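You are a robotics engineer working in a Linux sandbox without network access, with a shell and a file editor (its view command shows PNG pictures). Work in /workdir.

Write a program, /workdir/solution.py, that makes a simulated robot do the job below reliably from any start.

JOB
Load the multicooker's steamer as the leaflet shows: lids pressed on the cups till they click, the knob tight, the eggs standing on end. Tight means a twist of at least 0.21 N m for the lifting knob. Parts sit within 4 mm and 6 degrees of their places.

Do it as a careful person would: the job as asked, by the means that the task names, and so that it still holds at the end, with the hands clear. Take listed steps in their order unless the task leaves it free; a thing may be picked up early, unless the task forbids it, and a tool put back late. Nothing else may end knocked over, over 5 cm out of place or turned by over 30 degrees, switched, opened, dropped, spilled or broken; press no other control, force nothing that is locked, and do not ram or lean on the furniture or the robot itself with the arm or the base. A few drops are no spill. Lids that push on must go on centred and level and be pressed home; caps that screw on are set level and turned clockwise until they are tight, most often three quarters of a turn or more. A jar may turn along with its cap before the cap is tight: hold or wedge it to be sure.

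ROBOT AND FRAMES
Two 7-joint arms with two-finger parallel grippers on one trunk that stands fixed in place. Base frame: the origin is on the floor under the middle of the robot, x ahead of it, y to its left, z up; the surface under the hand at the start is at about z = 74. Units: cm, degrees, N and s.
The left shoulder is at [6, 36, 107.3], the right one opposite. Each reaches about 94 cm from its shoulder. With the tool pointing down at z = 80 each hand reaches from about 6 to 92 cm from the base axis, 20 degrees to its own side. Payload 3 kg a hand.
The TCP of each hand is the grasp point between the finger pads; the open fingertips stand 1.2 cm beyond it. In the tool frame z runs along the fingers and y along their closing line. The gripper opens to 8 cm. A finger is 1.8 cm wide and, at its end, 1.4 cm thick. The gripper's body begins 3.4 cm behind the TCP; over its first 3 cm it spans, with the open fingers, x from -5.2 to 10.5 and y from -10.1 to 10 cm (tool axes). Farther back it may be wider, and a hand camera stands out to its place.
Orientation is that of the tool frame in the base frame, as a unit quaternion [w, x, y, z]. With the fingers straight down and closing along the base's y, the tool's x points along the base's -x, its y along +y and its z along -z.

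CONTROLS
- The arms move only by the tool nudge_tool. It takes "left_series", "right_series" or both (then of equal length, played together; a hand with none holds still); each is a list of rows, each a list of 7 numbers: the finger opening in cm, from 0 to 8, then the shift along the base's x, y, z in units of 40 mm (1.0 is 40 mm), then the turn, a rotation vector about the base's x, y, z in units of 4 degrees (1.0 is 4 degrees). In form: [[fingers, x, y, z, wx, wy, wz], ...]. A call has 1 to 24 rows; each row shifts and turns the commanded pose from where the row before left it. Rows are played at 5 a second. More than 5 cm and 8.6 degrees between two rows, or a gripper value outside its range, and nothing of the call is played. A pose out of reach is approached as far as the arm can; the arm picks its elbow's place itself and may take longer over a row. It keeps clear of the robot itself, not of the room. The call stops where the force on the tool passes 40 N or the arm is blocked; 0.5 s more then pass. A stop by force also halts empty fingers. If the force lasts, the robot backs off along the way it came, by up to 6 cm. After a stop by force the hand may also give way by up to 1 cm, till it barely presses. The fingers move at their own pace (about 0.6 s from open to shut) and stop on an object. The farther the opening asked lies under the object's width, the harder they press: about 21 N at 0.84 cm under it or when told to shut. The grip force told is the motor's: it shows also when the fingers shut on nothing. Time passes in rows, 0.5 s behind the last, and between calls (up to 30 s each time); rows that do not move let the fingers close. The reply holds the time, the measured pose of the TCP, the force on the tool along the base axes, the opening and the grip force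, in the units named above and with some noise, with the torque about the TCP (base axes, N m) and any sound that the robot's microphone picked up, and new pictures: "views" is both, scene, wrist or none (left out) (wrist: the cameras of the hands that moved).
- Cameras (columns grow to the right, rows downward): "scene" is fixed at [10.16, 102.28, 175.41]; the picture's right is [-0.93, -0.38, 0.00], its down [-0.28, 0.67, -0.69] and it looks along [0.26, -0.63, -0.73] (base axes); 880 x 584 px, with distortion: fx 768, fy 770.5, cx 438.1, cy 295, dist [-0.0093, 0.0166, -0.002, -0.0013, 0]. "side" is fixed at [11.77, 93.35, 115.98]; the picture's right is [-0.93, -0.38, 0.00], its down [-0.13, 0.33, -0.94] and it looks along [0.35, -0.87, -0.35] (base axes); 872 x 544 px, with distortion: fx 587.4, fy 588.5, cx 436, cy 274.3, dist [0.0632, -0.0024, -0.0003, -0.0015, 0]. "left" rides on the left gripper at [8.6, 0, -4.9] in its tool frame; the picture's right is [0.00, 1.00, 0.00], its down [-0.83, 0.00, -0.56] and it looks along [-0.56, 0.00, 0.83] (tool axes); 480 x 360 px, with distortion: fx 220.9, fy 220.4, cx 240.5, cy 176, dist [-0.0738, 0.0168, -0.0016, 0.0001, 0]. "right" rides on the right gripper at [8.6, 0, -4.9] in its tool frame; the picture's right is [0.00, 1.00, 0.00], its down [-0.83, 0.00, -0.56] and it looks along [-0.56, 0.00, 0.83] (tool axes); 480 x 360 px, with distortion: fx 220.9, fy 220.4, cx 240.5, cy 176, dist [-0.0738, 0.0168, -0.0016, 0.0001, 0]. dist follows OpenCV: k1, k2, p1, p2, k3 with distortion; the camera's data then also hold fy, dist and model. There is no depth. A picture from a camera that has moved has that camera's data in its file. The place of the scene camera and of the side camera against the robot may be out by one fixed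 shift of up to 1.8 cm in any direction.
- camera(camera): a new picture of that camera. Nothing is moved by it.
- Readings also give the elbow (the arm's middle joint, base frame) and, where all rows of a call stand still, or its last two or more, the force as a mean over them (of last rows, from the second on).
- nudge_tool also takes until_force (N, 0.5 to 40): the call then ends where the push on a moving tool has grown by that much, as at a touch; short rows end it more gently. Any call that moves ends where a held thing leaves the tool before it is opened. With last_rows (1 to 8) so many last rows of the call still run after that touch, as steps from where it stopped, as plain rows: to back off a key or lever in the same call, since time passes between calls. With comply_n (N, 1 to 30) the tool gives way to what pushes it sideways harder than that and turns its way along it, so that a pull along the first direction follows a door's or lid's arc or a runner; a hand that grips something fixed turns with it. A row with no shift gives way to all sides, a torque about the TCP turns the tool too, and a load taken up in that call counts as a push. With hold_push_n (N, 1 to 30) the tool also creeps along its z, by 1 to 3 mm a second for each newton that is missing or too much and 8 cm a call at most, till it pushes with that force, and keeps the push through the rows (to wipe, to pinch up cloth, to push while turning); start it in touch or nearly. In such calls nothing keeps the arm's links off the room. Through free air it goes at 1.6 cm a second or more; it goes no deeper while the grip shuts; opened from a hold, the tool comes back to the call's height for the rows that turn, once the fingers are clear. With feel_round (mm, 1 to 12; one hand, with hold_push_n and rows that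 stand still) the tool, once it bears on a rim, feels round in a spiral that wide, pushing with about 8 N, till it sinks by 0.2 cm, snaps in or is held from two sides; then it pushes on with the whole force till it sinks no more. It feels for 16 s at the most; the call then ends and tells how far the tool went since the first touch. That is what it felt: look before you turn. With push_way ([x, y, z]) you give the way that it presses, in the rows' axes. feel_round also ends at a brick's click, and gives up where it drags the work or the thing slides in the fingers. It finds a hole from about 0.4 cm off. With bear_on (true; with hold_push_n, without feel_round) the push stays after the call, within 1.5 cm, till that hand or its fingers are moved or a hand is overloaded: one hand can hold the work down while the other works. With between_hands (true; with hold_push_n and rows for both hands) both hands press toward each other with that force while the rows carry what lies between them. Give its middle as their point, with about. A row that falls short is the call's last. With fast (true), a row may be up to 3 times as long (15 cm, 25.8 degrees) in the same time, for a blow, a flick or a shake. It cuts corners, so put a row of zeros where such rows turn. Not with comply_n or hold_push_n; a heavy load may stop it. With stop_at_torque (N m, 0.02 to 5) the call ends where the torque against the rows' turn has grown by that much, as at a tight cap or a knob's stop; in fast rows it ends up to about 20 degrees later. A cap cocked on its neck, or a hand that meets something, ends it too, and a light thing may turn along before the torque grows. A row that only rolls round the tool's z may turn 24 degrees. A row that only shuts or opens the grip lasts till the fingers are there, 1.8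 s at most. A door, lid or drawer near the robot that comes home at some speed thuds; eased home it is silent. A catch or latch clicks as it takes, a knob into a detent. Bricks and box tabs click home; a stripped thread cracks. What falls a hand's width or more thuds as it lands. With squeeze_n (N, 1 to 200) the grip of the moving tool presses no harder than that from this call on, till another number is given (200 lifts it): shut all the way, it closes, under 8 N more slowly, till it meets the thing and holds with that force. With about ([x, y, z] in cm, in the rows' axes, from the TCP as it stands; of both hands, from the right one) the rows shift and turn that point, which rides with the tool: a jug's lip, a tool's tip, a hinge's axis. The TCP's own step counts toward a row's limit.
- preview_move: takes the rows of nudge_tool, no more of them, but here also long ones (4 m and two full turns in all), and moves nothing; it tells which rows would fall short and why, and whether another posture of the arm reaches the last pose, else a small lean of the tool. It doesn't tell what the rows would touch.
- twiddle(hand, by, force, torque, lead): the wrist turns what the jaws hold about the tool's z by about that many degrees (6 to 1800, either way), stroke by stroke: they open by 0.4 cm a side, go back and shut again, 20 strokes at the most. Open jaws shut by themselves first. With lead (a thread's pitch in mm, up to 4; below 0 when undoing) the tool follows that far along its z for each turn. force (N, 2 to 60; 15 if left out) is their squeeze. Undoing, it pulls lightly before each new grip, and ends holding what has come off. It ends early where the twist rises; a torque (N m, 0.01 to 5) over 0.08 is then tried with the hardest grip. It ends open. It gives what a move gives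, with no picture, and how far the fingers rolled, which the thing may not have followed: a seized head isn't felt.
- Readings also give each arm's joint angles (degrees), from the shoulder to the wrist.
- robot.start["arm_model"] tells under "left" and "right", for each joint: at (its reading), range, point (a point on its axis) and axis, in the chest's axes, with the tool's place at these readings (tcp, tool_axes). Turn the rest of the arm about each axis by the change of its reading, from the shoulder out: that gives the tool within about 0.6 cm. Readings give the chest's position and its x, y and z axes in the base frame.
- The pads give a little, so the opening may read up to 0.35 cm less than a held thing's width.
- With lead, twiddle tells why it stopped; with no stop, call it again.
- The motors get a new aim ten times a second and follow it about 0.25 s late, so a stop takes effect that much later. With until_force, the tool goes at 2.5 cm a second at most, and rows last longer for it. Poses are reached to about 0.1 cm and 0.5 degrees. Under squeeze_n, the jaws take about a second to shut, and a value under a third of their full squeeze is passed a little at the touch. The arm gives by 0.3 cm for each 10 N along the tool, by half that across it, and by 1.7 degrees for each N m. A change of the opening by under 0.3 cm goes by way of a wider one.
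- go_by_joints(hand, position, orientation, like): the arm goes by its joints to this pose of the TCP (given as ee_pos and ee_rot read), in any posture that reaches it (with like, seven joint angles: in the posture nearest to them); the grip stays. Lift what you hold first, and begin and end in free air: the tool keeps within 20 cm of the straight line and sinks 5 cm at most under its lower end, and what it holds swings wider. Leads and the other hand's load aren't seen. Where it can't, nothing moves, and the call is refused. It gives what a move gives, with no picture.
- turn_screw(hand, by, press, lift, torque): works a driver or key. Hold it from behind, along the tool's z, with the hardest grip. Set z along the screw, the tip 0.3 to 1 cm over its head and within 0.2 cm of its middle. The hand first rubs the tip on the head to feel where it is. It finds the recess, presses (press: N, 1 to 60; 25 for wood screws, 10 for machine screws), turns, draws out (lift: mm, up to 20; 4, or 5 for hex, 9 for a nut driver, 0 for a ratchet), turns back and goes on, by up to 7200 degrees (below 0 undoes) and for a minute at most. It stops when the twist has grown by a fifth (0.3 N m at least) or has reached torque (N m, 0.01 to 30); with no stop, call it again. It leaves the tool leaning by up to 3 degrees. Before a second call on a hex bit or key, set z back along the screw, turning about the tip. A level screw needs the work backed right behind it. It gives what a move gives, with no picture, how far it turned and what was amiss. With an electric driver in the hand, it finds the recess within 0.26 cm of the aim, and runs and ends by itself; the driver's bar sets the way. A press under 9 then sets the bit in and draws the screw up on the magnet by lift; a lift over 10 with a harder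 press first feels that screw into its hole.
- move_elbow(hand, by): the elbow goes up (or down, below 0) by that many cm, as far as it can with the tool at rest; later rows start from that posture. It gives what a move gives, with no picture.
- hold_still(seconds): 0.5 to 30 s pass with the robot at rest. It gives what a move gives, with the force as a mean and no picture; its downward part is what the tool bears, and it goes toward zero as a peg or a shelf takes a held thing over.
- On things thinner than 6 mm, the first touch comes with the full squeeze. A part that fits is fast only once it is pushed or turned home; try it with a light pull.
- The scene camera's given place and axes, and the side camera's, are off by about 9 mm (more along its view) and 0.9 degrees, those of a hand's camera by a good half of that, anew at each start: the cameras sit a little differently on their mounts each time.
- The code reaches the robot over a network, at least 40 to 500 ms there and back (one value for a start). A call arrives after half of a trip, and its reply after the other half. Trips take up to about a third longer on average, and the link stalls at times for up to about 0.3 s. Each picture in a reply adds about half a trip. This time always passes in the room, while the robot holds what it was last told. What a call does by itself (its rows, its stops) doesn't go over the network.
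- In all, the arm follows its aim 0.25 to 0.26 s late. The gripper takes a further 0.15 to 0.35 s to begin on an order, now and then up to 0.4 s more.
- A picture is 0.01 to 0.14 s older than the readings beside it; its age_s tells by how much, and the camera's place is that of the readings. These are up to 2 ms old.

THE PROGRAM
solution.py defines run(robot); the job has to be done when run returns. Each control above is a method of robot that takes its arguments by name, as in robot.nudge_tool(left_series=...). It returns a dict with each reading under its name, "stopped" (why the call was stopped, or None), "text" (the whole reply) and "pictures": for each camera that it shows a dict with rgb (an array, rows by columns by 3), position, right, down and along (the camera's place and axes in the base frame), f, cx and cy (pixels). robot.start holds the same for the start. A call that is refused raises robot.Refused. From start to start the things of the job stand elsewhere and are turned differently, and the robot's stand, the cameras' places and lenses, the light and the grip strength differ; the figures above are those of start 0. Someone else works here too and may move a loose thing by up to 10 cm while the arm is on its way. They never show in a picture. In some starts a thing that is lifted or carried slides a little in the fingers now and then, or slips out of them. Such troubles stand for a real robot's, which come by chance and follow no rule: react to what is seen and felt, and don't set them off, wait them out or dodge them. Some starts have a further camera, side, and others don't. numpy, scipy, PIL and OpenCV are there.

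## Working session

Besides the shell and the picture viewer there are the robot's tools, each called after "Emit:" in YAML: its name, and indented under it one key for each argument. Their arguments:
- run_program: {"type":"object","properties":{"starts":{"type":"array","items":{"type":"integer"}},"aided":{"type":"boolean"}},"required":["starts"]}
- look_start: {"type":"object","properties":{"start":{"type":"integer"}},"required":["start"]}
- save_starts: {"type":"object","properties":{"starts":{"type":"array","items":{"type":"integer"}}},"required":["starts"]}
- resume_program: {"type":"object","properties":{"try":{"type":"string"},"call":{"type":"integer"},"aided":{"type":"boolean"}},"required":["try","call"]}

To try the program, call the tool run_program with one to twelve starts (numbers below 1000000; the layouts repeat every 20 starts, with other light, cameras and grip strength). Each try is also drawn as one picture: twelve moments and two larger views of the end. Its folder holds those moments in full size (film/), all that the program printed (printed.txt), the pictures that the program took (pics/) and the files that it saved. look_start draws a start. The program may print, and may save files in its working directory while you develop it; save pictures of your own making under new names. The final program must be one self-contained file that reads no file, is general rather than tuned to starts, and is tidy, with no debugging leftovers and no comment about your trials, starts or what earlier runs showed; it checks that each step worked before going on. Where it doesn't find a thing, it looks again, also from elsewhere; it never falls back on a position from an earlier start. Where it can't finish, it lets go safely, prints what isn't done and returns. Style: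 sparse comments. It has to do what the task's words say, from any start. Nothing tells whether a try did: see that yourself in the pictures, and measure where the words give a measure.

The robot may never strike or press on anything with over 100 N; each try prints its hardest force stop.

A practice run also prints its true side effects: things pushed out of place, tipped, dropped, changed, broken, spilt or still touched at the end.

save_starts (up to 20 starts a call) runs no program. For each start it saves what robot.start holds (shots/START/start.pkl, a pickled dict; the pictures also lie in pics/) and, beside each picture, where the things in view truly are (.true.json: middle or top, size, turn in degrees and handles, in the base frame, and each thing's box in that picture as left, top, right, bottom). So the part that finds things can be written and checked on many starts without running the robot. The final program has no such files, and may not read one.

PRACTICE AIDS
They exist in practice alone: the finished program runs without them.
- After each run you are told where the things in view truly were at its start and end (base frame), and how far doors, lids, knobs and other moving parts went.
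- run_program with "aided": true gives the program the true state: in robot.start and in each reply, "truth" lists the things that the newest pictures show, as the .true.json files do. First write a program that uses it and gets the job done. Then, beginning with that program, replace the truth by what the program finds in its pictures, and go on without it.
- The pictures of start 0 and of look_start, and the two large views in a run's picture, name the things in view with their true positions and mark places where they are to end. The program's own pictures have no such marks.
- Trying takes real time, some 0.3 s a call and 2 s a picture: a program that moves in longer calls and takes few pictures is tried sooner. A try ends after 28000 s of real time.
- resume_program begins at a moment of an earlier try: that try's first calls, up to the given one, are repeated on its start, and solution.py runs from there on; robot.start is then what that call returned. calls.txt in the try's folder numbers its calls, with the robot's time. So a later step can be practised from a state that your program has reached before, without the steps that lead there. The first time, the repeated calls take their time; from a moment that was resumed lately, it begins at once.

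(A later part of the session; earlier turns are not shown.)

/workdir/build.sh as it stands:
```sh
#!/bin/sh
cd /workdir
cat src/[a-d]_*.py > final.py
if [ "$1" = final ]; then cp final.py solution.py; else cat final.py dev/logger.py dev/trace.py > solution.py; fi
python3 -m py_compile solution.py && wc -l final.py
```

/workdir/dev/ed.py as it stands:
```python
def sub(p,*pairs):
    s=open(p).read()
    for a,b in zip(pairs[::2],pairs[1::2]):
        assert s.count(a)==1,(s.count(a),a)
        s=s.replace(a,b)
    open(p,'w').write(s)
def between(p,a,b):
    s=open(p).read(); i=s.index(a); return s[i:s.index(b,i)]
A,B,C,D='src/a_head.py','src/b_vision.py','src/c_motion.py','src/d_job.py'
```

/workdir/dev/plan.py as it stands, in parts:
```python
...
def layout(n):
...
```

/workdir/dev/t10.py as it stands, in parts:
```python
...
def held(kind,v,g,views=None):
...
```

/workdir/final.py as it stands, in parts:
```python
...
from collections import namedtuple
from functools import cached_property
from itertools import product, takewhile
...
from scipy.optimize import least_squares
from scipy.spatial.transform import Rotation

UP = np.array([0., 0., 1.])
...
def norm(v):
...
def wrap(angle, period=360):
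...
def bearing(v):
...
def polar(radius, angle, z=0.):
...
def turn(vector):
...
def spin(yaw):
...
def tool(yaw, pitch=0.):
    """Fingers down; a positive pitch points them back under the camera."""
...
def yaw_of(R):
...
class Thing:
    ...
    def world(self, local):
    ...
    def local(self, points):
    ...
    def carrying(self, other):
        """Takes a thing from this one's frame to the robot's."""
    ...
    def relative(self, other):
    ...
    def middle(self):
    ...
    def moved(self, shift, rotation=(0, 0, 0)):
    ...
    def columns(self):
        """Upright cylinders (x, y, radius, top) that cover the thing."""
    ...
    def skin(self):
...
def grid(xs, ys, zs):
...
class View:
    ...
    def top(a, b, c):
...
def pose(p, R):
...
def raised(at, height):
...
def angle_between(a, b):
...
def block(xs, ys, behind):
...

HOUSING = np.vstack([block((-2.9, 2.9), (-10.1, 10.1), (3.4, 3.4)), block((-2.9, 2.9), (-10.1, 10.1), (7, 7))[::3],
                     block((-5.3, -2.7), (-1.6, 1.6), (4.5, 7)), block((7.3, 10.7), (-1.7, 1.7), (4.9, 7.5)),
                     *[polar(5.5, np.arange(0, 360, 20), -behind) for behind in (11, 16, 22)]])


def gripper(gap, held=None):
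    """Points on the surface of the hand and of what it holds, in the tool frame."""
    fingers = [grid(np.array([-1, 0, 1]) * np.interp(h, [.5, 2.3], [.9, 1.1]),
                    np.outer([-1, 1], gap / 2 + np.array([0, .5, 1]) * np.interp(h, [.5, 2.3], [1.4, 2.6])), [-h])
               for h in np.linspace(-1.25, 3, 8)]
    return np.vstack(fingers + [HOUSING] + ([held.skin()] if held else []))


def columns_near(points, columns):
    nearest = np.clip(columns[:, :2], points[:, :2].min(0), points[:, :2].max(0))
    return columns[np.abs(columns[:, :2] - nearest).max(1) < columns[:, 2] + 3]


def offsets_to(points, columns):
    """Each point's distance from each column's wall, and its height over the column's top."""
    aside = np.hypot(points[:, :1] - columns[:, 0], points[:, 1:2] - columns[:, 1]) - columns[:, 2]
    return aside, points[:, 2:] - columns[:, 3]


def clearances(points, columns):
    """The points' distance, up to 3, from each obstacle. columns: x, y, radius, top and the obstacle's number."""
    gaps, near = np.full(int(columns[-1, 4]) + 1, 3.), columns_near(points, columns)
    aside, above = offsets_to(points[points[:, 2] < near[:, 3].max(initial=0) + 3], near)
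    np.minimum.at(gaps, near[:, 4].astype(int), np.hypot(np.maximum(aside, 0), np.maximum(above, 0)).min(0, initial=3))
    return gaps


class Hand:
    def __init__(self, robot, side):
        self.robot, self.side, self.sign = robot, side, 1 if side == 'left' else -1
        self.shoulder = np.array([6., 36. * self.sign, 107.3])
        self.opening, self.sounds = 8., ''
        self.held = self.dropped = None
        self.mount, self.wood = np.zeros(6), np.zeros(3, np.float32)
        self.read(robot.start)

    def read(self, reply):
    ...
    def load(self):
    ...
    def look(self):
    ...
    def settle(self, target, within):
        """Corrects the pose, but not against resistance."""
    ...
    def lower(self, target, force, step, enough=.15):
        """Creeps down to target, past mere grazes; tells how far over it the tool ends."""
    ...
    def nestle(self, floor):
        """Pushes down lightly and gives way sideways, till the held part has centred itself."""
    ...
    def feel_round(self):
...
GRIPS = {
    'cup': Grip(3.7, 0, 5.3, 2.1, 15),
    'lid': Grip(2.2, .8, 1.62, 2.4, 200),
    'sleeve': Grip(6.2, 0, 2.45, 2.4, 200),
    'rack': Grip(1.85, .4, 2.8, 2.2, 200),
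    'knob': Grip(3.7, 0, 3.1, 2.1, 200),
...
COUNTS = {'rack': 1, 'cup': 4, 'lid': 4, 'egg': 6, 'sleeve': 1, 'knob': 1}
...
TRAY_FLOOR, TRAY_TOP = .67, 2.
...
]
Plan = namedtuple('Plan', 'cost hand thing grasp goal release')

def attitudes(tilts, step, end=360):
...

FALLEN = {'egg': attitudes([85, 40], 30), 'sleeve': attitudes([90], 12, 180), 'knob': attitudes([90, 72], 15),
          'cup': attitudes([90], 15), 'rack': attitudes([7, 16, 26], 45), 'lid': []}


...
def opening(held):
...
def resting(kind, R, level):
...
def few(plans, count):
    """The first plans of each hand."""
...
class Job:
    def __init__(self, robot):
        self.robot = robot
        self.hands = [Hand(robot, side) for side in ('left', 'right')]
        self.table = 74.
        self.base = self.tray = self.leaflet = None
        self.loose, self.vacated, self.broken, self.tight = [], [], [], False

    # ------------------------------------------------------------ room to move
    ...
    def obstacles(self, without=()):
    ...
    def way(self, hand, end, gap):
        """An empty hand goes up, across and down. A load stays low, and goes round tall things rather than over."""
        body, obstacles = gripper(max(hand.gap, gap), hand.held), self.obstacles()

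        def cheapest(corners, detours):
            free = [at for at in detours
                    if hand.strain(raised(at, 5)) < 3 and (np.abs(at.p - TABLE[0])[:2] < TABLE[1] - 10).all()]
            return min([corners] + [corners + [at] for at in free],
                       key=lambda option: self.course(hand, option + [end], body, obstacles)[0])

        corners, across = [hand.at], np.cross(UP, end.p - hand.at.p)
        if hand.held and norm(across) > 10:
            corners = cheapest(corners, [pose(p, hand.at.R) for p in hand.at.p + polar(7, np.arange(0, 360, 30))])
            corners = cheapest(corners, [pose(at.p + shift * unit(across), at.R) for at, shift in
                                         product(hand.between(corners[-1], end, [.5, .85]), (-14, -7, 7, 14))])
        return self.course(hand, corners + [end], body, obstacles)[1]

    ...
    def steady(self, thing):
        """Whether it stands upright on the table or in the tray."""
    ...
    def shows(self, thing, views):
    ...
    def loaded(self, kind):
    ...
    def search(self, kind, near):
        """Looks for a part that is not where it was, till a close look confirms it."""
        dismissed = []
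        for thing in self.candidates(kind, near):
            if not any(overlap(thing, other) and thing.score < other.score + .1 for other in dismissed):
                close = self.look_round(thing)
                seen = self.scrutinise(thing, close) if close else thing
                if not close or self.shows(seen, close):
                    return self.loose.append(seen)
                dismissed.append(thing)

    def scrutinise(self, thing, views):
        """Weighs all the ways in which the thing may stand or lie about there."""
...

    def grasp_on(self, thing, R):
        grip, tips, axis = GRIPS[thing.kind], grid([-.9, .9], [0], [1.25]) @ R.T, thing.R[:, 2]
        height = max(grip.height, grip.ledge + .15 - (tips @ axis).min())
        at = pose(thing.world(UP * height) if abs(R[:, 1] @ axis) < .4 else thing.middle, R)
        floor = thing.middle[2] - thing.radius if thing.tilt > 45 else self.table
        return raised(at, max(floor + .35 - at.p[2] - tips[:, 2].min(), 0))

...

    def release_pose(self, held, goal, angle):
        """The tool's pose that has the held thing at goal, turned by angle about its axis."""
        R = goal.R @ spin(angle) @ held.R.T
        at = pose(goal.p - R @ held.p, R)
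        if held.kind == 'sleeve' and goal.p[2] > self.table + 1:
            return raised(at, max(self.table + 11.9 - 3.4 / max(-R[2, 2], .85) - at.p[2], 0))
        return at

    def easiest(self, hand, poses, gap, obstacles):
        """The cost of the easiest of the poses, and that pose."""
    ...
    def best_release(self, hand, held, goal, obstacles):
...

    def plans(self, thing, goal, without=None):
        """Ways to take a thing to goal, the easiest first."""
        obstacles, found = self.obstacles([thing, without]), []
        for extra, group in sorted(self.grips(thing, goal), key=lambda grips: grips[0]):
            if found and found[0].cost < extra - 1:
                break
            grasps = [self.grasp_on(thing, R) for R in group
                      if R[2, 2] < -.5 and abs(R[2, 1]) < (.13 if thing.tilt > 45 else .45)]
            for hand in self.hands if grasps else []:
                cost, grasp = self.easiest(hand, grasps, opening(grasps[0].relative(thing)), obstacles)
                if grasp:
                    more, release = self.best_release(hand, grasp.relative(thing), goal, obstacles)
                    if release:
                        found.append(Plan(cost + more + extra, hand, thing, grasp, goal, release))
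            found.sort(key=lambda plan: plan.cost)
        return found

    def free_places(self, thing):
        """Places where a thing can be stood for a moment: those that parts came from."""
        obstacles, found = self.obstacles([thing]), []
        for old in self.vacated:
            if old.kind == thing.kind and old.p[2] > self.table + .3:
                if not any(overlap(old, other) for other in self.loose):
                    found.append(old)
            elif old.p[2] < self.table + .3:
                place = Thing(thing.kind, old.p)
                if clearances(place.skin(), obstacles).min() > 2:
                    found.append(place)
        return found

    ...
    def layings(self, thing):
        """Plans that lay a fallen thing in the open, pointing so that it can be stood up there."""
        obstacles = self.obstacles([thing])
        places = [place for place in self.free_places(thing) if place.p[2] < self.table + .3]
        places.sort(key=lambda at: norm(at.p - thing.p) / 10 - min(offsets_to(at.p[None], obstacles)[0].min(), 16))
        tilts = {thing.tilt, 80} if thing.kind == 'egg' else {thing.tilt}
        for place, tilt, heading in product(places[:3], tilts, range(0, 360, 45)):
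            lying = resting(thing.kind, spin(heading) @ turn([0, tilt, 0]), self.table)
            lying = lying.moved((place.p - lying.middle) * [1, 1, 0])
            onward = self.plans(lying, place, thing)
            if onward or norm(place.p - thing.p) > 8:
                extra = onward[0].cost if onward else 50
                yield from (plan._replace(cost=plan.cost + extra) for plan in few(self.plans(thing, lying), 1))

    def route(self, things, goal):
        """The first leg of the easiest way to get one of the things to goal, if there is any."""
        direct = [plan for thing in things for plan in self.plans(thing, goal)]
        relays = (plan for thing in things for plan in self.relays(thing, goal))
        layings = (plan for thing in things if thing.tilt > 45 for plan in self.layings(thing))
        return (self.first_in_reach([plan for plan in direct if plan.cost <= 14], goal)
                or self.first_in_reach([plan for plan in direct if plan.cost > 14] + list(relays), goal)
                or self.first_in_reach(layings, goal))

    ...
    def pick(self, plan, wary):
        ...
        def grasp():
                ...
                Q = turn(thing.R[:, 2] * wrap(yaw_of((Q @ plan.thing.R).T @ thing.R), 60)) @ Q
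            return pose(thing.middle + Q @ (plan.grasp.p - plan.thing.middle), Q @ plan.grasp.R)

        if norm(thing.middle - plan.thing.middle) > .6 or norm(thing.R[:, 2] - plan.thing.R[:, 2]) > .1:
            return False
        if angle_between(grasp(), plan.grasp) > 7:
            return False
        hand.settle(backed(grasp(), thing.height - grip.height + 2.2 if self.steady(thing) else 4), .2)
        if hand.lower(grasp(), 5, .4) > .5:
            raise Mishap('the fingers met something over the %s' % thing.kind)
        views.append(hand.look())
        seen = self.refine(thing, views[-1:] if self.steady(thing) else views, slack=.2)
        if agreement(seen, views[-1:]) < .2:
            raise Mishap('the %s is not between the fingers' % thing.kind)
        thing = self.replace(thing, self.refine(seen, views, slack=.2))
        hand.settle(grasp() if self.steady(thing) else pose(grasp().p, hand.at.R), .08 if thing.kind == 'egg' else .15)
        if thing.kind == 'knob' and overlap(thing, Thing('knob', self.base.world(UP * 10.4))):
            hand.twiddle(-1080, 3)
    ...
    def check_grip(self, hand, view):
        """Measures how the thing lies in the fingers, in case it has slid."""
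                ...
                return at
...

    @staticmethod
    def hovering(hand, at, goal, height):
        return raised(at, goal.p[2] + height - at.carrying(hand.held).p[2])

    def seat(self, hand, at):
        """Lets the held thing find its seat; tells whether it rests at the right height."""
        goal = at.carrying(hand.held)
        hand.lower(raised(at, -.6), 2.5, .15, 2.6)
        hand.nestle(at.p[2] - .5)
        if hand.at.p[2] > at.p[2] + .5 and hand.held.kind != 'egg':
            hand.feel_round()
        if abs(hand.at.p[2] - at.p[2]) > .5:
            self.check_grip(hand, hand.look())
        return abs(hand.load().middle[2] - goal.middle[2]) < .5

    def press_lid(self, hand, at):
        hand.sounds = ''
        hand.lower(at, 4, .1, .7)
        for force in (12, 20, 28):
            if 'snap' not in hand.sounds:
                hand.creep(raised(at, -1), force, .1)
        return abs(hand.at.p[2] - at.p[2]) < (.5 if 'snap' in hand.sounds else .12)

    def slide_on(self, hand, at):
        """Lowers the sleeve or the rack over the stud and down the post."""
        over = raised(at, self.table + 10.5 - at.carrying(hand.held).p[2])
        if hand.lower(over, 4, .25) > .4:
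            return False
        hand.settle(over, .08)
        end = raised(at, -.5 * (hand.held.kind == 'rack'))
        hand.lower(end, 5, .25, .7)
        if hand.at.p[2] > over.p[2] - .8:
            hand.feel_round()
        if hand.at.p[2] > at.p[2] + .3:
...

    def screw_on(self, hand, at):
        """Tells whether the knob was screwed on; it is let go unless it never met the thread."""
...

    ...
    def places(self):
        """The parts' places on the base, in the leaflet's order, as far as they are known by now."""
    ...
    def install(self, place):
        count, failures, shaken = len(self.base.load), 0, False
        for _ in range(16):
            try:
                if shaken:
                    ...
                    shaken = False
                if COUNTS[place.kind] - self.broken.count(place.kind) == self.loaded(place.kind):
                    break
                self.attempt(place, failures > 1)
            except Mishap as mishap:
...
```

View /workdir/view/a.png

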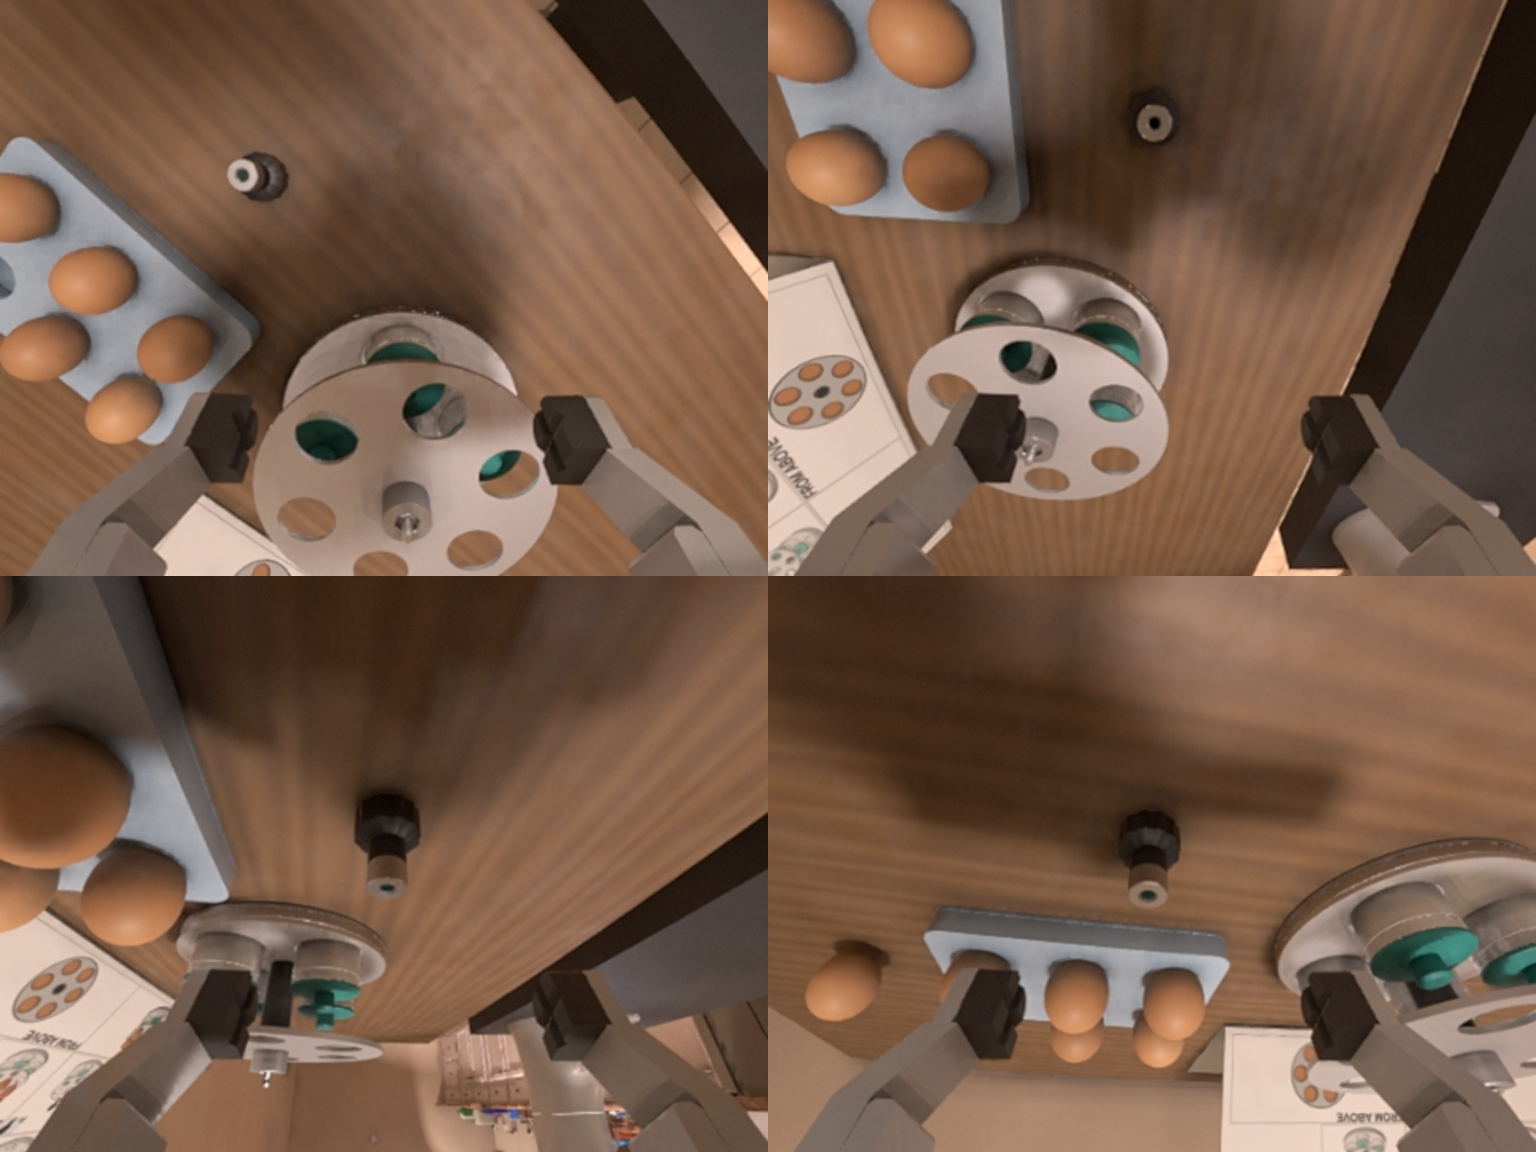

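```bash
cd /workdir; rm -rf src_026; cp -r src src_026; cat > dev/e.py <<'EOF'
exec(open('dev/ed.py').read())
sub(C, between(C,"HOUSING = ","def gripper"),
'''HOUSING = np.vstack([block((-2.9, 2.9), (-10.1, 10.1), (3.4, 3.4)),
                     *[block((-3.1, 3.1), (-10.3, 10.3), (behind, behind))[::2] for behind in (5.6, 7.8, 10)],
                     block((-5.3, -2.7), (-1.6, 1.6), (4.5, 8.3)), block((7.3, 10.7), (-1.7, 1.7), (4.9, 7.5)),
                     *[polar(5.5, np.arange(0, 360, 20), -behind) for behind in (11, 14, 18, 22)]])


''')
sub(D,
"""FALLEN = {'egg': attitudes([85, 40], 30), 'sleeve': attitudes([90], 12, 180), 'knob': attitudes([90, 72], 15),
          'cup': attitudes([90], 15), 'rack': attitudes([7, 16, 26], 45), 'lid': []}
""",
"""FALLEN = {'egg': attitudes([85, 40], 30), 'sleeve': attitudes([90], 12, 180), 'cup': attitudes([90], 15),
          'knob': attitudes([90, 72], 15) + attitudes([180], 360), 'rack': attitudes([7, 16, 26], 45), 'lid': []}
""",
"""        self.loose, self.vacated, self.broken, self.tight = [], [], [], False
""",
"""        self.loose, self.vacated, self.broken, self.blocked = [], [], [], []
        self.tight, self.fruitless = False, 0
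""",
# search bound
"""                if not close or self.shows(seen, close):
                    return self.loose.append(seen)
                dismissed.append(thing)
""",
"""                if not close or self.shows(seen, close):
                    return self.loose.append(seen)
                dismissed.append(thing)
        self.fruitless += 1
""",
"""        count, failures, shaken = len(self.base.load), 0, False
        for _ in range(16):
""",
"""        count, failures, shaken, self.fruitless = len(self.base.load), 0, False, 0
        for _ in range(18):
""",
"""                if COUNTS[place.kind] - self.broken.count(place.kind) == self.loaded(place.kind):
                    break
""",
"""                none_left = COUNTS[place.kind] - self.broken.count(place.kind) == self.loaded(place.kind)
                if none_left or failures > 9 or self.fruitless > 1:
                    break
""",
# grasps
between(D,"    def grasp_on(","    def release_pose("),
'''    @staticmethod
    def grasp_on(thing, R, headroom):
        """The tool's pose on the thing, with the fingertips at least headroom over what it rests on."""
        grip, tips, axis = GRIPS[thing.kind], grid([-.9, .9], [0], [1.25]) @ R.T, thing.R[:, 2]
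        height = max(grip.height, grip.ledge + .15 - (tips @ axis).min())
        at = pose(thing.world(UP * height) if abs(R[:, 1] @ axis) < .4 else thing.middle, R)
        return raised(at, max(thing.bottom + headroom - at.p[2] - tips[:, 2].min(), 0))

    @staticmethod
    def grips(thing, goal):
        """Groups of tool attitudes for the thing, each with a cost for being far from the plain grip and a headroom."""
        kind, heading = thing.kind, bearing(thing.R[:, 2])
        if thing.tilt > 135:
            return [(0, [tool(yaw, pitch) for yaw in range(0, 360, 20)], .35) for pitch in (55, 45)]
        if goal.tilt > 45:
            # An egg in a narrow gap is pinched with the fingertips, over the tray's and the base's rim.
            slants, headrooms = (range(-75, 91, 15), (.35, TRAY_TOP + .15)) if kind == 'egg' else ((0, 90), (.35,))
            return [(min(abs(slant), 120 - abs(slant)) / 15 + abs(pitch) / 12 + 2 * headroom,
                     [tool(heading + slant + flip, pitch) for flip in (0, 180)], headroom)
                    for slant, pitch, headroom in product(slants, range(-30, 31, 10), headrooms)]
        if kind == 'knob' and goal.p[2] > thing.bottom + 5:
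            pitches = [0]
        elif thing.tilt > 20:
            pitches = range(-55, 56, 5)
        else:
            pitches = [0, 8, -8, 15, -15] + ([] if kind == 'rack' else [22, -22, 30, -30])
        # The rack's hub has twelve flats, and turns in the fingers unless it is held by two of them.
        frame = thing.R if kind == 'rack' else spin(heading) @ turn([0, thing.tilt, 0])
        groups = [range(15, 360, 60), range(45, 360, 60)] if kind == 'rack' else [range(0, 360, 10)]
        return [(abs(pitch) / 12 + (pitch / 25) ** 2, [frame @ tool(yaw, pitch) for yaw in yaws], .35)
                for pitch, yaws in product(pitches, groups)]

''',
"""        for extra, group in sorted(self.grips(thing, goal), key=lambda grips: grips[0]):
""",
"""        for extra, group, headroom in sorted(self.grips(thing, goal), key=lambda grips: grips[0]):
""",
"""            grasps = [self.grasp_on(thing, R) for R in group
                      if R[2, 2] < -.5 and abs(R[2, 1]) < (.13 if thing.tilt > 45 else .45)]
""",
"""            grasps = [self.grasp_on(thing, R, headroom) for R in group
                      if R[2, 2] < -.5 and abs(R[2, 1]) < (.13 if thing.tilt > 45 else .45)]
            grasps = [at for at in grasps
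                      if not any(norm(at.p - old.p) < 1 and angle_between(at, old) < 18 for old in self.blocked)]
""",
"""        if hand.lower(grasp(), 5, .4) > .5:
""",
"""        if hand.lower(grasp(), 5, .4) > .5:
            self.blocked.append(plan.grasp)
""",
"""        tilts = {thing.tilt, 80} if thing.kind == 'egg' else {thing.tilt}
""",
"""        tilts = {thing.tilt, 80} if thing.kind == 'egg' else {min(thing.tilt, 90)}
""",
# height test
between(D,"    def seat(self","    def press_lid("),
'''    def arrived(self, hand, at, goal, within):
        """Whether the held thing is down at goal. If the tool isn't at its height, the thing may have slid."""
        if abs(hand.at.p[2] - at.p[2]) > within:
            self.check_grip(hand, hand.look())
        return abs(hand.load().middle[2] - goal.middle[2]) < within

    def seat(self, hand, at):
        """Lets the held thing find its seat; tells whether it rests at the right height."""
        goal = at.carrying(hand.held)
        hand.lower(raised(at, -.6), 2.5, .15, 2.6)
        hand.nestle(at.p[2] - .5)
        if hand.at.p[2] > at.p[2] + .5 and hand.held.kind != 'egg':
            hand.feel_round()
        return self.arrived(hand, at, goal, .5)

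''',
between(D,"        over = raised(at, self.table + 10.5","    def screw_on("),
'''        goal = at.carrying(hand.held)
        over = raised(at, self.table + 10.5 - goal.p[2])
        if hand.lower(over, 4, .25) > .4:
            return False
        hand.settle(over, .08)
        end = raised(at, -.5 * (hand.held.kind == 'rack'))
        hand.lower(end, 5, .25, .7)
        if hand.at.p[2] > over.p[2] - .8:
            hand.feel_round()
        if hand.at.p[2] > at.p[2] + .3:
            hand.lower(pose([*hand.at.p[:2], end.p[2]], hand.at.R), 8, .15, .7)
        return self.arrived(hand, at, goal, .75)

''',
"""        body, obstacles = gripper(max(hand.gap, gap), hand.held), self.obstacles()

        def cheapest(""",
"""        body, obstacles = gripper(max(hand.gap, gap), hand.held), self.obstacles()
        if hand.held and hand.load().tilt > 45:
            # What the load was found beside needs no wider berth than it has.
            aside, above = offsets_to(hand.at.world(body), obstacles)
            obstacles[:, 2] -= np.clip(1.3 - np.where(above < 0, aside, 2).min(0), 0, 1.2)

        def cheapest(""",
)
EOF
python3 dev/e.py && ./build.sh; cat > dev/gap.py <<'EOF'
import sys; ARGS=sys.argv[1:]; sys.argv=sys.argv[:1]
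exec(open('dev/plan.py').read())
rng=np.random.default_rng(int(ARGS[0])); N=int(ARGS[1]); kind='egg'
for i in range(N):
    t0=time.time(); n=rng.integers(20); job=layout(n); skip=5
    while job.places()[0].kind!=kind or skip:
        place=job.places()[0]; skip-=place.kind==kind
        th=[t for t in job.loose if t.kind==place.kind and job.steady(t)]
        if th: job.loose.remove(th[0]); job.vacated.append(th[0])
        job.base.load.append(place)
    for t in [t for t in job.loose if t.kind==kind and job.steady(t)]: job.loose.remove(t); job.vacated.append(t)
    az=bearing(job.tray.p-job.base.p)
    while 1:
        t=resting(kind,spin(rng.uniform(0,360))@turn([0,rng.uniform(76,90),0]),74); a=rng.normal(0,35); r=rng.uniform(11.2,15)
        t=t.moved(np.r_[(job.base.p+polar(r,az+a)-t.middle)[:2],0])
        q=job.tray.local(t.skin()); 
        if np.hypot(*(t.skin()-job.base.p)[:,:2].T).min()>9.1 and not ((np.abs(q[:,0])<10.2)&(np.abs(q[:,1])<6.8)&(q[:,2]<2)).any(): break
    job.loose=[t]; out='%2d gap%.1f a%4.0f r%.1f h%4.0f: '%(n,norm(np.maximum(np.abs(job.tray.local(job.base.p))[:2]-[10.2,6.8],0))-9.2,a,r,wrap(bearing(t.R[:,2])-az-a,180))
    for _ in range(5):
        goal=job.base.carrying(job.places()[0])
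        p=job.route([t],goal)
        if not p: out+='NONE'; break
        out+='%.0f'%p.cost+('(z%.1f p%.0f s%.0f)'%(p.grasp.p[2]-74,np.degrees(np.arcsin(p.grasp.R[2,0])),wrap(yaw_of(p.grasp.R)-bearing(t.R[:,2]),180)) if not _ else '')
        if p.goal is goal: break
        job.loose.remove(t); t=Thing(kind,p.goal.p,p.goal.R); job.loose.append(t); out+='_' if t.tilt>45 else '>'
    print(out,'%.0fs'%(time.time()-t0),flush=True)
EOF
(timeout 500 python3 dev/gap.py 1 12 > view/g1.txt 2>&1 &) ; timeout 500 python3 dev/gap.py 2 12 > view/g2.txt 2>&1; sleep 5; cat view/g1.txt view/g2.txt
```

```text
1664 final.py
 9 gap4.3 a -46 r12.4 h -62: 12(z2.2 p30 s75)_20>12 217s
10 gap12.9 a  20 r13.3 h  46: 14(z2.2 p-20 s-75)_23>12 137s
16 gap8.0 a -85 r13.5 h -66: 12(z2.2 p-20 s45)_22>12 150s
 5 gap3.7 a  27 r12.2 h -55: 19(z3.7 p-30 s30)_21>12 244s
```

```bash
cd /workdir; pkill -f gap.py; timeout 550 python3 -m cProfile -s cumtime dev/gap.py 1 1 2>&1 | head -45 | cut -c1-150
```

```text
 9 gap4.3 a -46 r12.4 h -62: 12(z2.2 p30 s75)_20>12 263s
         27742722 function calls (27722927 primitive calls) in 265.913 seconds

   Ordered by: cumulative time

   ncalls  tottime  percall  cumtime  percall filename:lineno(function)
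    533/1    0.137    0.000  265.921  265.921 {built-in method builtins.exec}
        1    0.002    0.002  265.921  265.921 gap.py:1(<module>)
        3    0.000    0.000  262.900   87.633 <string>:1318(route)
      144    1.030    0.007  262.738    1.825 <string>:1262(plans)
    20295    2.485    0.000  239.367    0.012 <string>:1245(easiest)
        6    0.001    0.000  215.069   35.845 <string>:1327(first_in_reach)
3166/1110    0.019    0.000  215.041    0.194 {built-in method builtins.sorted}
       88    0.000    0.000  215.023    2.443 <string>:1322(<genexpr>)
       88    0.008    0.000  215.023    2.443 <string>:1304(layings)
    40721    1.288    0.000  152.377    0.004 <string>:817(crowding)
    38536   59.780    0.002  145.881    0.004 <string>:558(clearances)
    38546   65.993    0.002   65.993    0.002 <string>:552(offsets_to)
    20295    6.062    0.000   47.361    0.002 <string>:539(gripper)
       35    0.000    0.000   44.195    1.263 <string>:1321(<genexpr>)
       35    0.003    0.000   44.195    1.263 <string>:1294(relays)
     2315    0.106    0.000   41.129    0.018 <string>:1254(best_release)
   184560    2.300    0.000   35.511    0.000 <string>:225(grid)
   140344    9.410    0.000   34.510    0.000 <string>:604(strain)
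   184560    4.600    0.000   26.998    0.000 _function_base_impl.py:5134(meshgrid)
   184824    2.369    0.000   18.775    0.000 _stride_tricks_impl.py:481(broadcast_arrays)
   531897   10.429    0.000   14.266    0.000 _stride_tricks_impl.py:340(_broadcast_to)
   462118   13.562    0.000   13.562    0.000 {method 'reduce' of 'numpy.ufunc' objects}
    38536    3.151    0.000   10.874    0.000 <string>:547(columns_near)
   200479    0.907    0.000   10.519    0.000 {method 'min' of 'numpy.ndarray' objects}
   417454   10.500    0.000   10.500    0.000 <string>:36(turn)
    22046    1.469    0.000   10.030    0.000 <string>:1205(grasp_on)
   200479    0.404    0.000    9.612    0.000 _methods.py:45(_amin)
       72    0.018    0.000    7.499    0.104 __init__.py:1(<module>)
   221774    0.965    0.000    7.492    0.000 <string>:44(spin)
   304381    3.553    0.000    6.735    0.000 _linalg.py:2623(norm)
      144    0.356    0.002    5.828    0.040 <string>:1213(grips)
   140404    1.757    0.000    5.530    0.000 <string>:15(unit)
   237468    5.214    0.000    5.440    0.000 <string>:114(world)
    87552    1.120    0.000    5.424    0.000 <string>:48(tool)
   638775    4.839    0.000    4.839    0.000 <string>:27(bearing)
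   184824    4.020    0.000    4.504    0.000 shape_base.py:380(stack)
   324720    1.464    0.000    4.172    0.000 _function_base_impl.py:1527(interp)
   163961    0.644    0.000    3.723    0.000 <string>:19(norm)
   140374    0.868    0.000    3.684    0.000 <string>:599(heading)
```

```bash
cd /workdir; cat > dev/e.py <<'EOF'
exec(open('dev/ed.py').read())
sub(A,"from functools import cached_property","from functools import cache, cached_property")
sub(C, between(C,"def gripper(","def columns_near"),
'''@cache
def bare_gripper(gap):
    fingers = [grid(np.array([-1, 0, 1]) * np.interp(h, [.5, 2.3], [.9, 1.1]),
                    np.outer([-1, 1], gap / 2 + np.array([0, .5, 1]) * np.interp(h, [.5, 2.3], [1.4, 2.6])), [-h])
               for h in np.linspace(-1.25, 3, 8)]
    return np.vstack(fingers + [HOUSING])


def gripper(gap, held=None):
    """Points on the surface of the hand and of what it holds, in the tool frame."""
    return np.vstack([bare_gripper(round(gap, 1))] + ([held.skin()] if held else []))


''',
between(C,"def offsets_to(","class Hand"),
'''def offsets_to(points, columns):
    """Each point's distance from each column's wall, and its height over the column's top."""
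    return cdist(points[:, :2], columns[:, :2]) - columns[:, 2], points[:, 2:] - columns[:, 3]


def clearances(points, columns):
    """The points' distance, up to 3, from each obstacle. columns: x, y, radius, top and the obstacle's number."""
    gaps, near = np.full(int(columns[-1, 4]) + 1, 3.), columns_near(points, columns)
    aside, above = offsets_to(points[points[:, 2] < near[:, 3].max(initial=0) + 3], near)
    i, j = np.nonzero((aside < 3) & (above < 3))
    np.minimum.at(gaps, near[j, 4].astype(int), np.hypot(np.maximum(aside[i, j], 0), np.maximum(above[i, j], 0)))
    return gaps


''')
sub(A,"from scipy.spatial.transform","from scipy.spatial.distance import cdist\nfrom scipy.spatial.transform")
sub(D, between(D,"    def plans(self","    def free_places"),
'''    def holds(self, thing, goal, obstacles):
        """Each hand's easiest grasp from each group of grips, the plainest groups first."""
        for extra, group, headroom in sorted(self.grips(thing, goal), key=lambda grips: grips[0]):
            grasps = [self.grasp_on(thing, R, headroom) for R in group
                      if R[2, 2] < -.5 and abs(R[2, 1]) < (.13 if thing.tilt > 45 else .45)]
            grasps = [at for at in grasps
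                      if not any(norm(at.p - old.p) < 1 and angle_between(at, old) < 18 for old in self.blocked)]
            for hand in self.hands if grasps else []:
                cost, grasp = self.easiest(hand, grasps, opening(grasps[0].relative(thing)), obstacles)
                if grasp:
                    yield Hold(cost + extra, hand, grasp, extra)

    def plans(self, thing, goal, without=None, holds=None):
        """Ways to take a thing to goal, the easiest first."""
        obstacles, found = self.obstacles([thing, without]), []
        for cost, hand, grasp, extra in holds or self.holds(thing, goal, obstacles):
            if found and found[0].cost < extra - 1:
                break
            more, release = self.best_release(hand, grasp.relative(thing), goal, obstacles)
            if release:
                found = sorted(found + [Plan(cost + more, hand, thing, grasp, goal, release)], key=lambda p: p.cost)
        return found

''',
"Plan = namedtuple(","Hold = namedtuple('Hold', 'cost hand grasp extra')\nPlan = namedtuple(",
between(D,"        obstacles = self.obstacles([thing])\n        places = [place","    def route("),
'''        obstacles = self.obstacles([thing])
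        holds = few(sorted(self.holds(thing, thing, obstacles), key=lambda hold: hold.cost), 5)
        places = [place for place in self.free_places(thing) if place.p[2] < self.table + .3 and holds]
        places.sort(key=lambda at: norm(at.p - thing.p) / 10 - min(offsets_to(at.p[None], obstacles)[0].min(), 16))
        tilts = {thing.tilt, 80} if thing.kind == 'egg' else {min(thing.tilt, 90)}
        for place, tilt, heading in product(places[:3], tilts, range(0, 360, 45)):
            lying = resting(thing.kind, spin(heading) @ turn([0, tilt, 0]), self.table)
            lying = lying.moved((place.p - lying.middle) * [1, 1, 0])
            first = few(self.plans(thing, lying, holds=holds), 1)
            onward = first and self.plans(lying, place, thing)
            if onward or norm(place.p - thing.p) > 8:
                yield from (plan._replace(cost=plan.cost + (onward[0].cost if onward else 50)) for plan in first)

''')
EOF
python3 dev/e.py && ./build.sh;  timeout 550 python3 -m cProfile -s cumtime dev/gap.py 1 1 2>&1 | head -32 | cut -c1-150
```

```text
1676 final.py
 9 gap4.3 a -46 r12.4 h -62: 12(z2.2 p30 s75)_20>11 39s
         6201785 function calls (6181567 primitive calls) in 40.477 seconds

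   Ordered by: cumulative time

   ncalls  tottime  percall  cumtime  percall filename:lineno(function)
    533/1    0.113    0.000   40.484   40.484 {built-in method builtins.exec}
        1    0.002    0.002   40.484   40.484 gap.py:1(<module>)
        3    0.000    0.000   38.464   12.821 <string>:1330(route)
      142    0.064    0.000   36.674    0.258 <string>:1281(plans)
     3449    0.489    0.000   28.777    0.008 <string>:1252(easiest)
       35    0.000    0.000   23.750    0.679 <string>:1333(<genexpr>)
       35    0.002    0.000   23.750    0.679 <string>:1305(relays)
     1137    0.067    0.000   21.068    0.019 <string>:1261(best_release)
      847    0.183    0.000   16.360    0.019 <string>:1269(holds)
    74280    3.842    0.000   13.863    0.000 <string>:610(strain)
    14314    0.231    0.000   13.440    0.001 <string>:824(crowding)
        6    0.001    0.000   12.588    2.098 <string>:1339(first_in_reach)
3851/1372    0.017    0.000   12.557    0.009 {built-in method builtins.sorted}
       75    0.000    0.000   12.546    0.167 <string>:1334(<genexpr>)
       75    0.005    0.000   12.545    0.167 <string>:1315(layings)
    12270    2.561    0.000   12.078    0.001 <string>:563(clearances)
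   274018    5.480    0.000    5.480    0.000 <string>:37(turn)
       95    0.319    0.003    4.738    0.050 <string>:1220(grips)
       72    0.016    0.000    4.681    0.065 __init__.py:1(<module>)
    12280    2.080    0.000    4.600    0.000 <string>:558(offsets_to)
    70104    0.912    0.000    4.390    0.000 <string>:49(tool)
   149222    0.609    0.000    3.767    0.000 <string>:45(spin)
   156575    1.387    0.000    2.638    0.000 _linalg.py:2623(norm)
    12270    0.618    0.000    2.541    0.000 <string>:553(columns_near)
    12280    0.171    0.000    2.520    0.000 distance.py:2793(cdist)
    45930    0.133    0.000    2.510    0.000 fromnumeric.py:51(_wrapfunc)
```

```bash
cd /workdir; export OMP_NUM_THREADS=1 OPENBLAS_NUM_THREADS=1; (timeout 400 python3 dev/gap.py 3 16 > view/g1.txt 2>&1 &) ; timeout 400 python3 dev/gap.py 2 16 > view/g2.txt 2>&1; sleep 15; cat view/g1.txt view/g2.txt
```

```text
16 gap8.0 a  -8 r14.0 h  85: 12(z2.2 p-10 s-90)_21>11 33s
 1 gap3.5 a -33 r13.7 h  12: 17(z3.7 p30 s30)_21>11 37s
10 gap12.9 a  23 r14.0 h -35: 10(z2.2 p-20 s15)_21>12 28s
18 gap12.4 a -58 r13.7 h  44: 22(z2.3 p54 s0)>12 22s
 0 gap10.2 a   1 r14.5 h  26: 9(z2.3 p-10 s-15)_21>12 31s
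13 gap3.8 a -57 r14.1 h -27: 12(z2.3 p30 s-0)_22>11 29s
 6 gap12.2 a -32 r11.8 h -88: 10(z2.2 p30 s-90)_20>11 27s
11 gap7.1 a -35 r14.9 h -66: 12(z2.2 p0 s-90)_21>11 27s
12 gap4.7 a  49 r11.7 h -70: NONE 1s
15 gap6.7 a  59 r14.9 h -29: NONE 1s
18 gap12.4 a -51 r13.7 h  21: 22(z2.3 p56 s0)>12 14s
14 gap14.9 a  20 r12.0 h -60: 16(z2.2 p-30 s75)_21>11 29s
 0 gap10.2 a  26 r14.1 h -70: 12(z2.2 p-20 s75)_21>12 33s
 9 gap4.3 a  52 r13.0 h  -1: 11(z2.3 p-30 s0)_21>11 23s
 1 gap3.5 a -46 r14.3 h -69: 11(z2.2 p30 s-90)_21>11 25s
 1 gap3.5 a  22 r12.5 h  -3: 18(z3.7 p-30 s-15)_21>11 28s
16 gap8.0 a -85 r13.5 h -66: 12(z2.2 p-20 s45)_22>11 35s
 5 gap3.7 a  27 r12.2 h -55: 19(z3.7 p-30 s30)_21>11 41s
 4 gap8.6 a -12 r13.7 h -60: 10(z2.2 p-20 s-90)_20>11 35s
13 gap3.8 a  29 r13.1 h -43: 16(z3.6 p-20 s15)_20>11 41s
13 gap3.8 a  27 r13.0 h -83: 20(z3.7 p-30 s60)_21>11 31s
17 gap3.8 a  63 r14.4 h -13: 11(z2.2 p-20 s15)_21>11 28s
 8 gap2.5 a  36 r12.9 h  89: 15(z3.7 p-30 s75)_20>11 34s
 9 gap4.3 a -54 r13.1 h  83: 10(z2.2 p-30 s-90)_20 29s
12 gap4.7 a -33 r14.6 h  10: 15(z3.7 p30 s15)_22>13 23s
12 gap4.7 a -28 r13.3 h -41: 15(z2.2 p-20 s75)_22>13 26s
11 gap7.1 a  18 r13.7 h -68: 14(z2.2 p-20 s60)_20>12 26s
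 5 gap3.7 a -31 r12.1 h -36: 27(z3.6 p-20 s60)_21>11 21s
 8 gap2.5 a -74 r14.9 h -31: 9(z2.2 p-10 s0)_22>11 25s
12 gap4.7 a  33 r12.3 h -27: NONE 1s
```

```bash
cd /workdir; export OMP_NUM_THREADS=1 OPENBLAS_NUM_THREADS=1; (timeout 500 python3 dev/plan.py - 0 1 2 3 4 5 6 7 8 9 > view/g1.txt 2>&1 &) ; timeout 500 python3 dev/plan.py - 10 11 12 13 14 15 16 17 18 19 > view/g2.txt 2>&1; sleep 10; cat view/g1.txt view/g2.txt | sed 's/(0,0)//g'
```

```text
0 [49.8  4. ] r1 l2(8,8) l1 l5(15,15) r3 l3 l4 l2 l1 r3 r4 r5 r5 r4(-8,-8) r12 24s
1 [51.7  8.8] l1 l2 l3(15,15) l2 l3 r3 l4 r7 l1 r4 r4 l4 r5(-8,-8) r4(-8,-8) r11 28s
2 [49.6  5.9] l0 r2 l2 l5(22,22) l3 r3 r4(8,8) l2 l1 r4 r4 r5 r5(-8,-8) r4(-8,-8) r11 24s
3 [47.  11.1] l1 r2 r7 l5(22,22) r3 l3 l4 l2 l1 r5 r4 l4 l4(-8,-8) r4(-8,-8) r12 34s
4 [62.6  9.9] l0 l1 l1 l2 l3 l4 r3 l2 l1 l4 l5(-8,-8) r5 l5(-8,-8) r4(-8,-8) r11 19s
5 [48.5  4.7] r1 l2(8,8) l7(8,8) l6(30,30) r3 l3 l4 r5 l2 r4 r4 l4 r5(-8,-8) r4(-8,-8) r10(-8,-8) 22s
6 [60.2 15.6] l0 l1 l2 l2 l3 l3 l3 l2 l1 l4 l4(-8,-8) l4 r5(-8,-8) r3(-8,-8) r12 15s
7 [57.6 18.3] l1 l1 l4 l6(15,15) l3 l3 l4 l3 l1 l4 l4(-8,-8) l5 l5(-8,-8) r5(-8,-8) r12 17s
8 [54.7  2.8] r0 l0 r3 l4(15,15) r3 l3 l5 l2 l1 r4 r4 r4 r4 r4(-8,-8) r10(-8,-8) 18s
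9 [54.9  0. ] r1 l1 l1 r3 r3 r3 l5 l2 l1 r4 r4 r5 r5 r4(-8,-8) r11 15s
10 [70.9 12.7] l0 l1 l1 l2 l3 l3 l3 l2 l1 l5 l8(-15,-15) r10(-22,-22) r7(-15,-15) r4(-8,-8) >r21(55,-25) r12(-8,-8) 25s
11 [52.1  5.5] l0 r2 l1 l7(30,30) r3 l3 l4 l2 l1 r4 r4 r5 r5 r4(-8,-8) r11 26s
12 [76.6 14.5] l2(-8,-8) l1 l1 l2 l4(-8,-8) l3 l3 l2 l2(-8,-8) l9(-8,-8) l7(-15,-15) >r16 l10(-8,-8) r11(-22,-22) r7(-22,-22) r12(-8,-8) 43s
13 [33.5 -7.4] r1 l2 r3 l1 r3 l4 r7(30,30) r2 l1 r4 r4 l5 r5 l4 r12 30s
14 [53.5  6.4] l0 r1 l1 r3 l3 r3 r4(8,8) l4(8,8) l1 r4 r4 r5 r5(-8,-8) r4(-8,-8) r11 14s
15 [71.  11.4] l0 l1 l2 l2 l3 l3 l3 l2 l1 l4 l5(-8,-8) l4 r5(-8,-8) r5(-8,-8) r11 17s
16 [60.   6.9] r1 l1 l1 l4(15,15) r3 l3 r4(8,8) l2 l1 r4 r4 r5 r5 r4(-8,-8) r11 22s
17 [54.3 10. ] l0 l1 l1 l2 l3 r3 r3 l2 l1 r4 r4 l3 r5(-8,-8) r4(-8,-8) r10(-8,-8) 16s
18 [63.4  4.9] l0 l1 l1 l3 r3 r3 r3 l2 l1 r4 r4 r5(-8,-8) r5 r4(-8,-8) r12 15s
19 [59.1 -4.8] r0 l1 l1 l2 r2 r3 r3(8,8) l2 l2 r4 r4 r5 r5(-8,-8) r4(-8,-8) r11 12s
```

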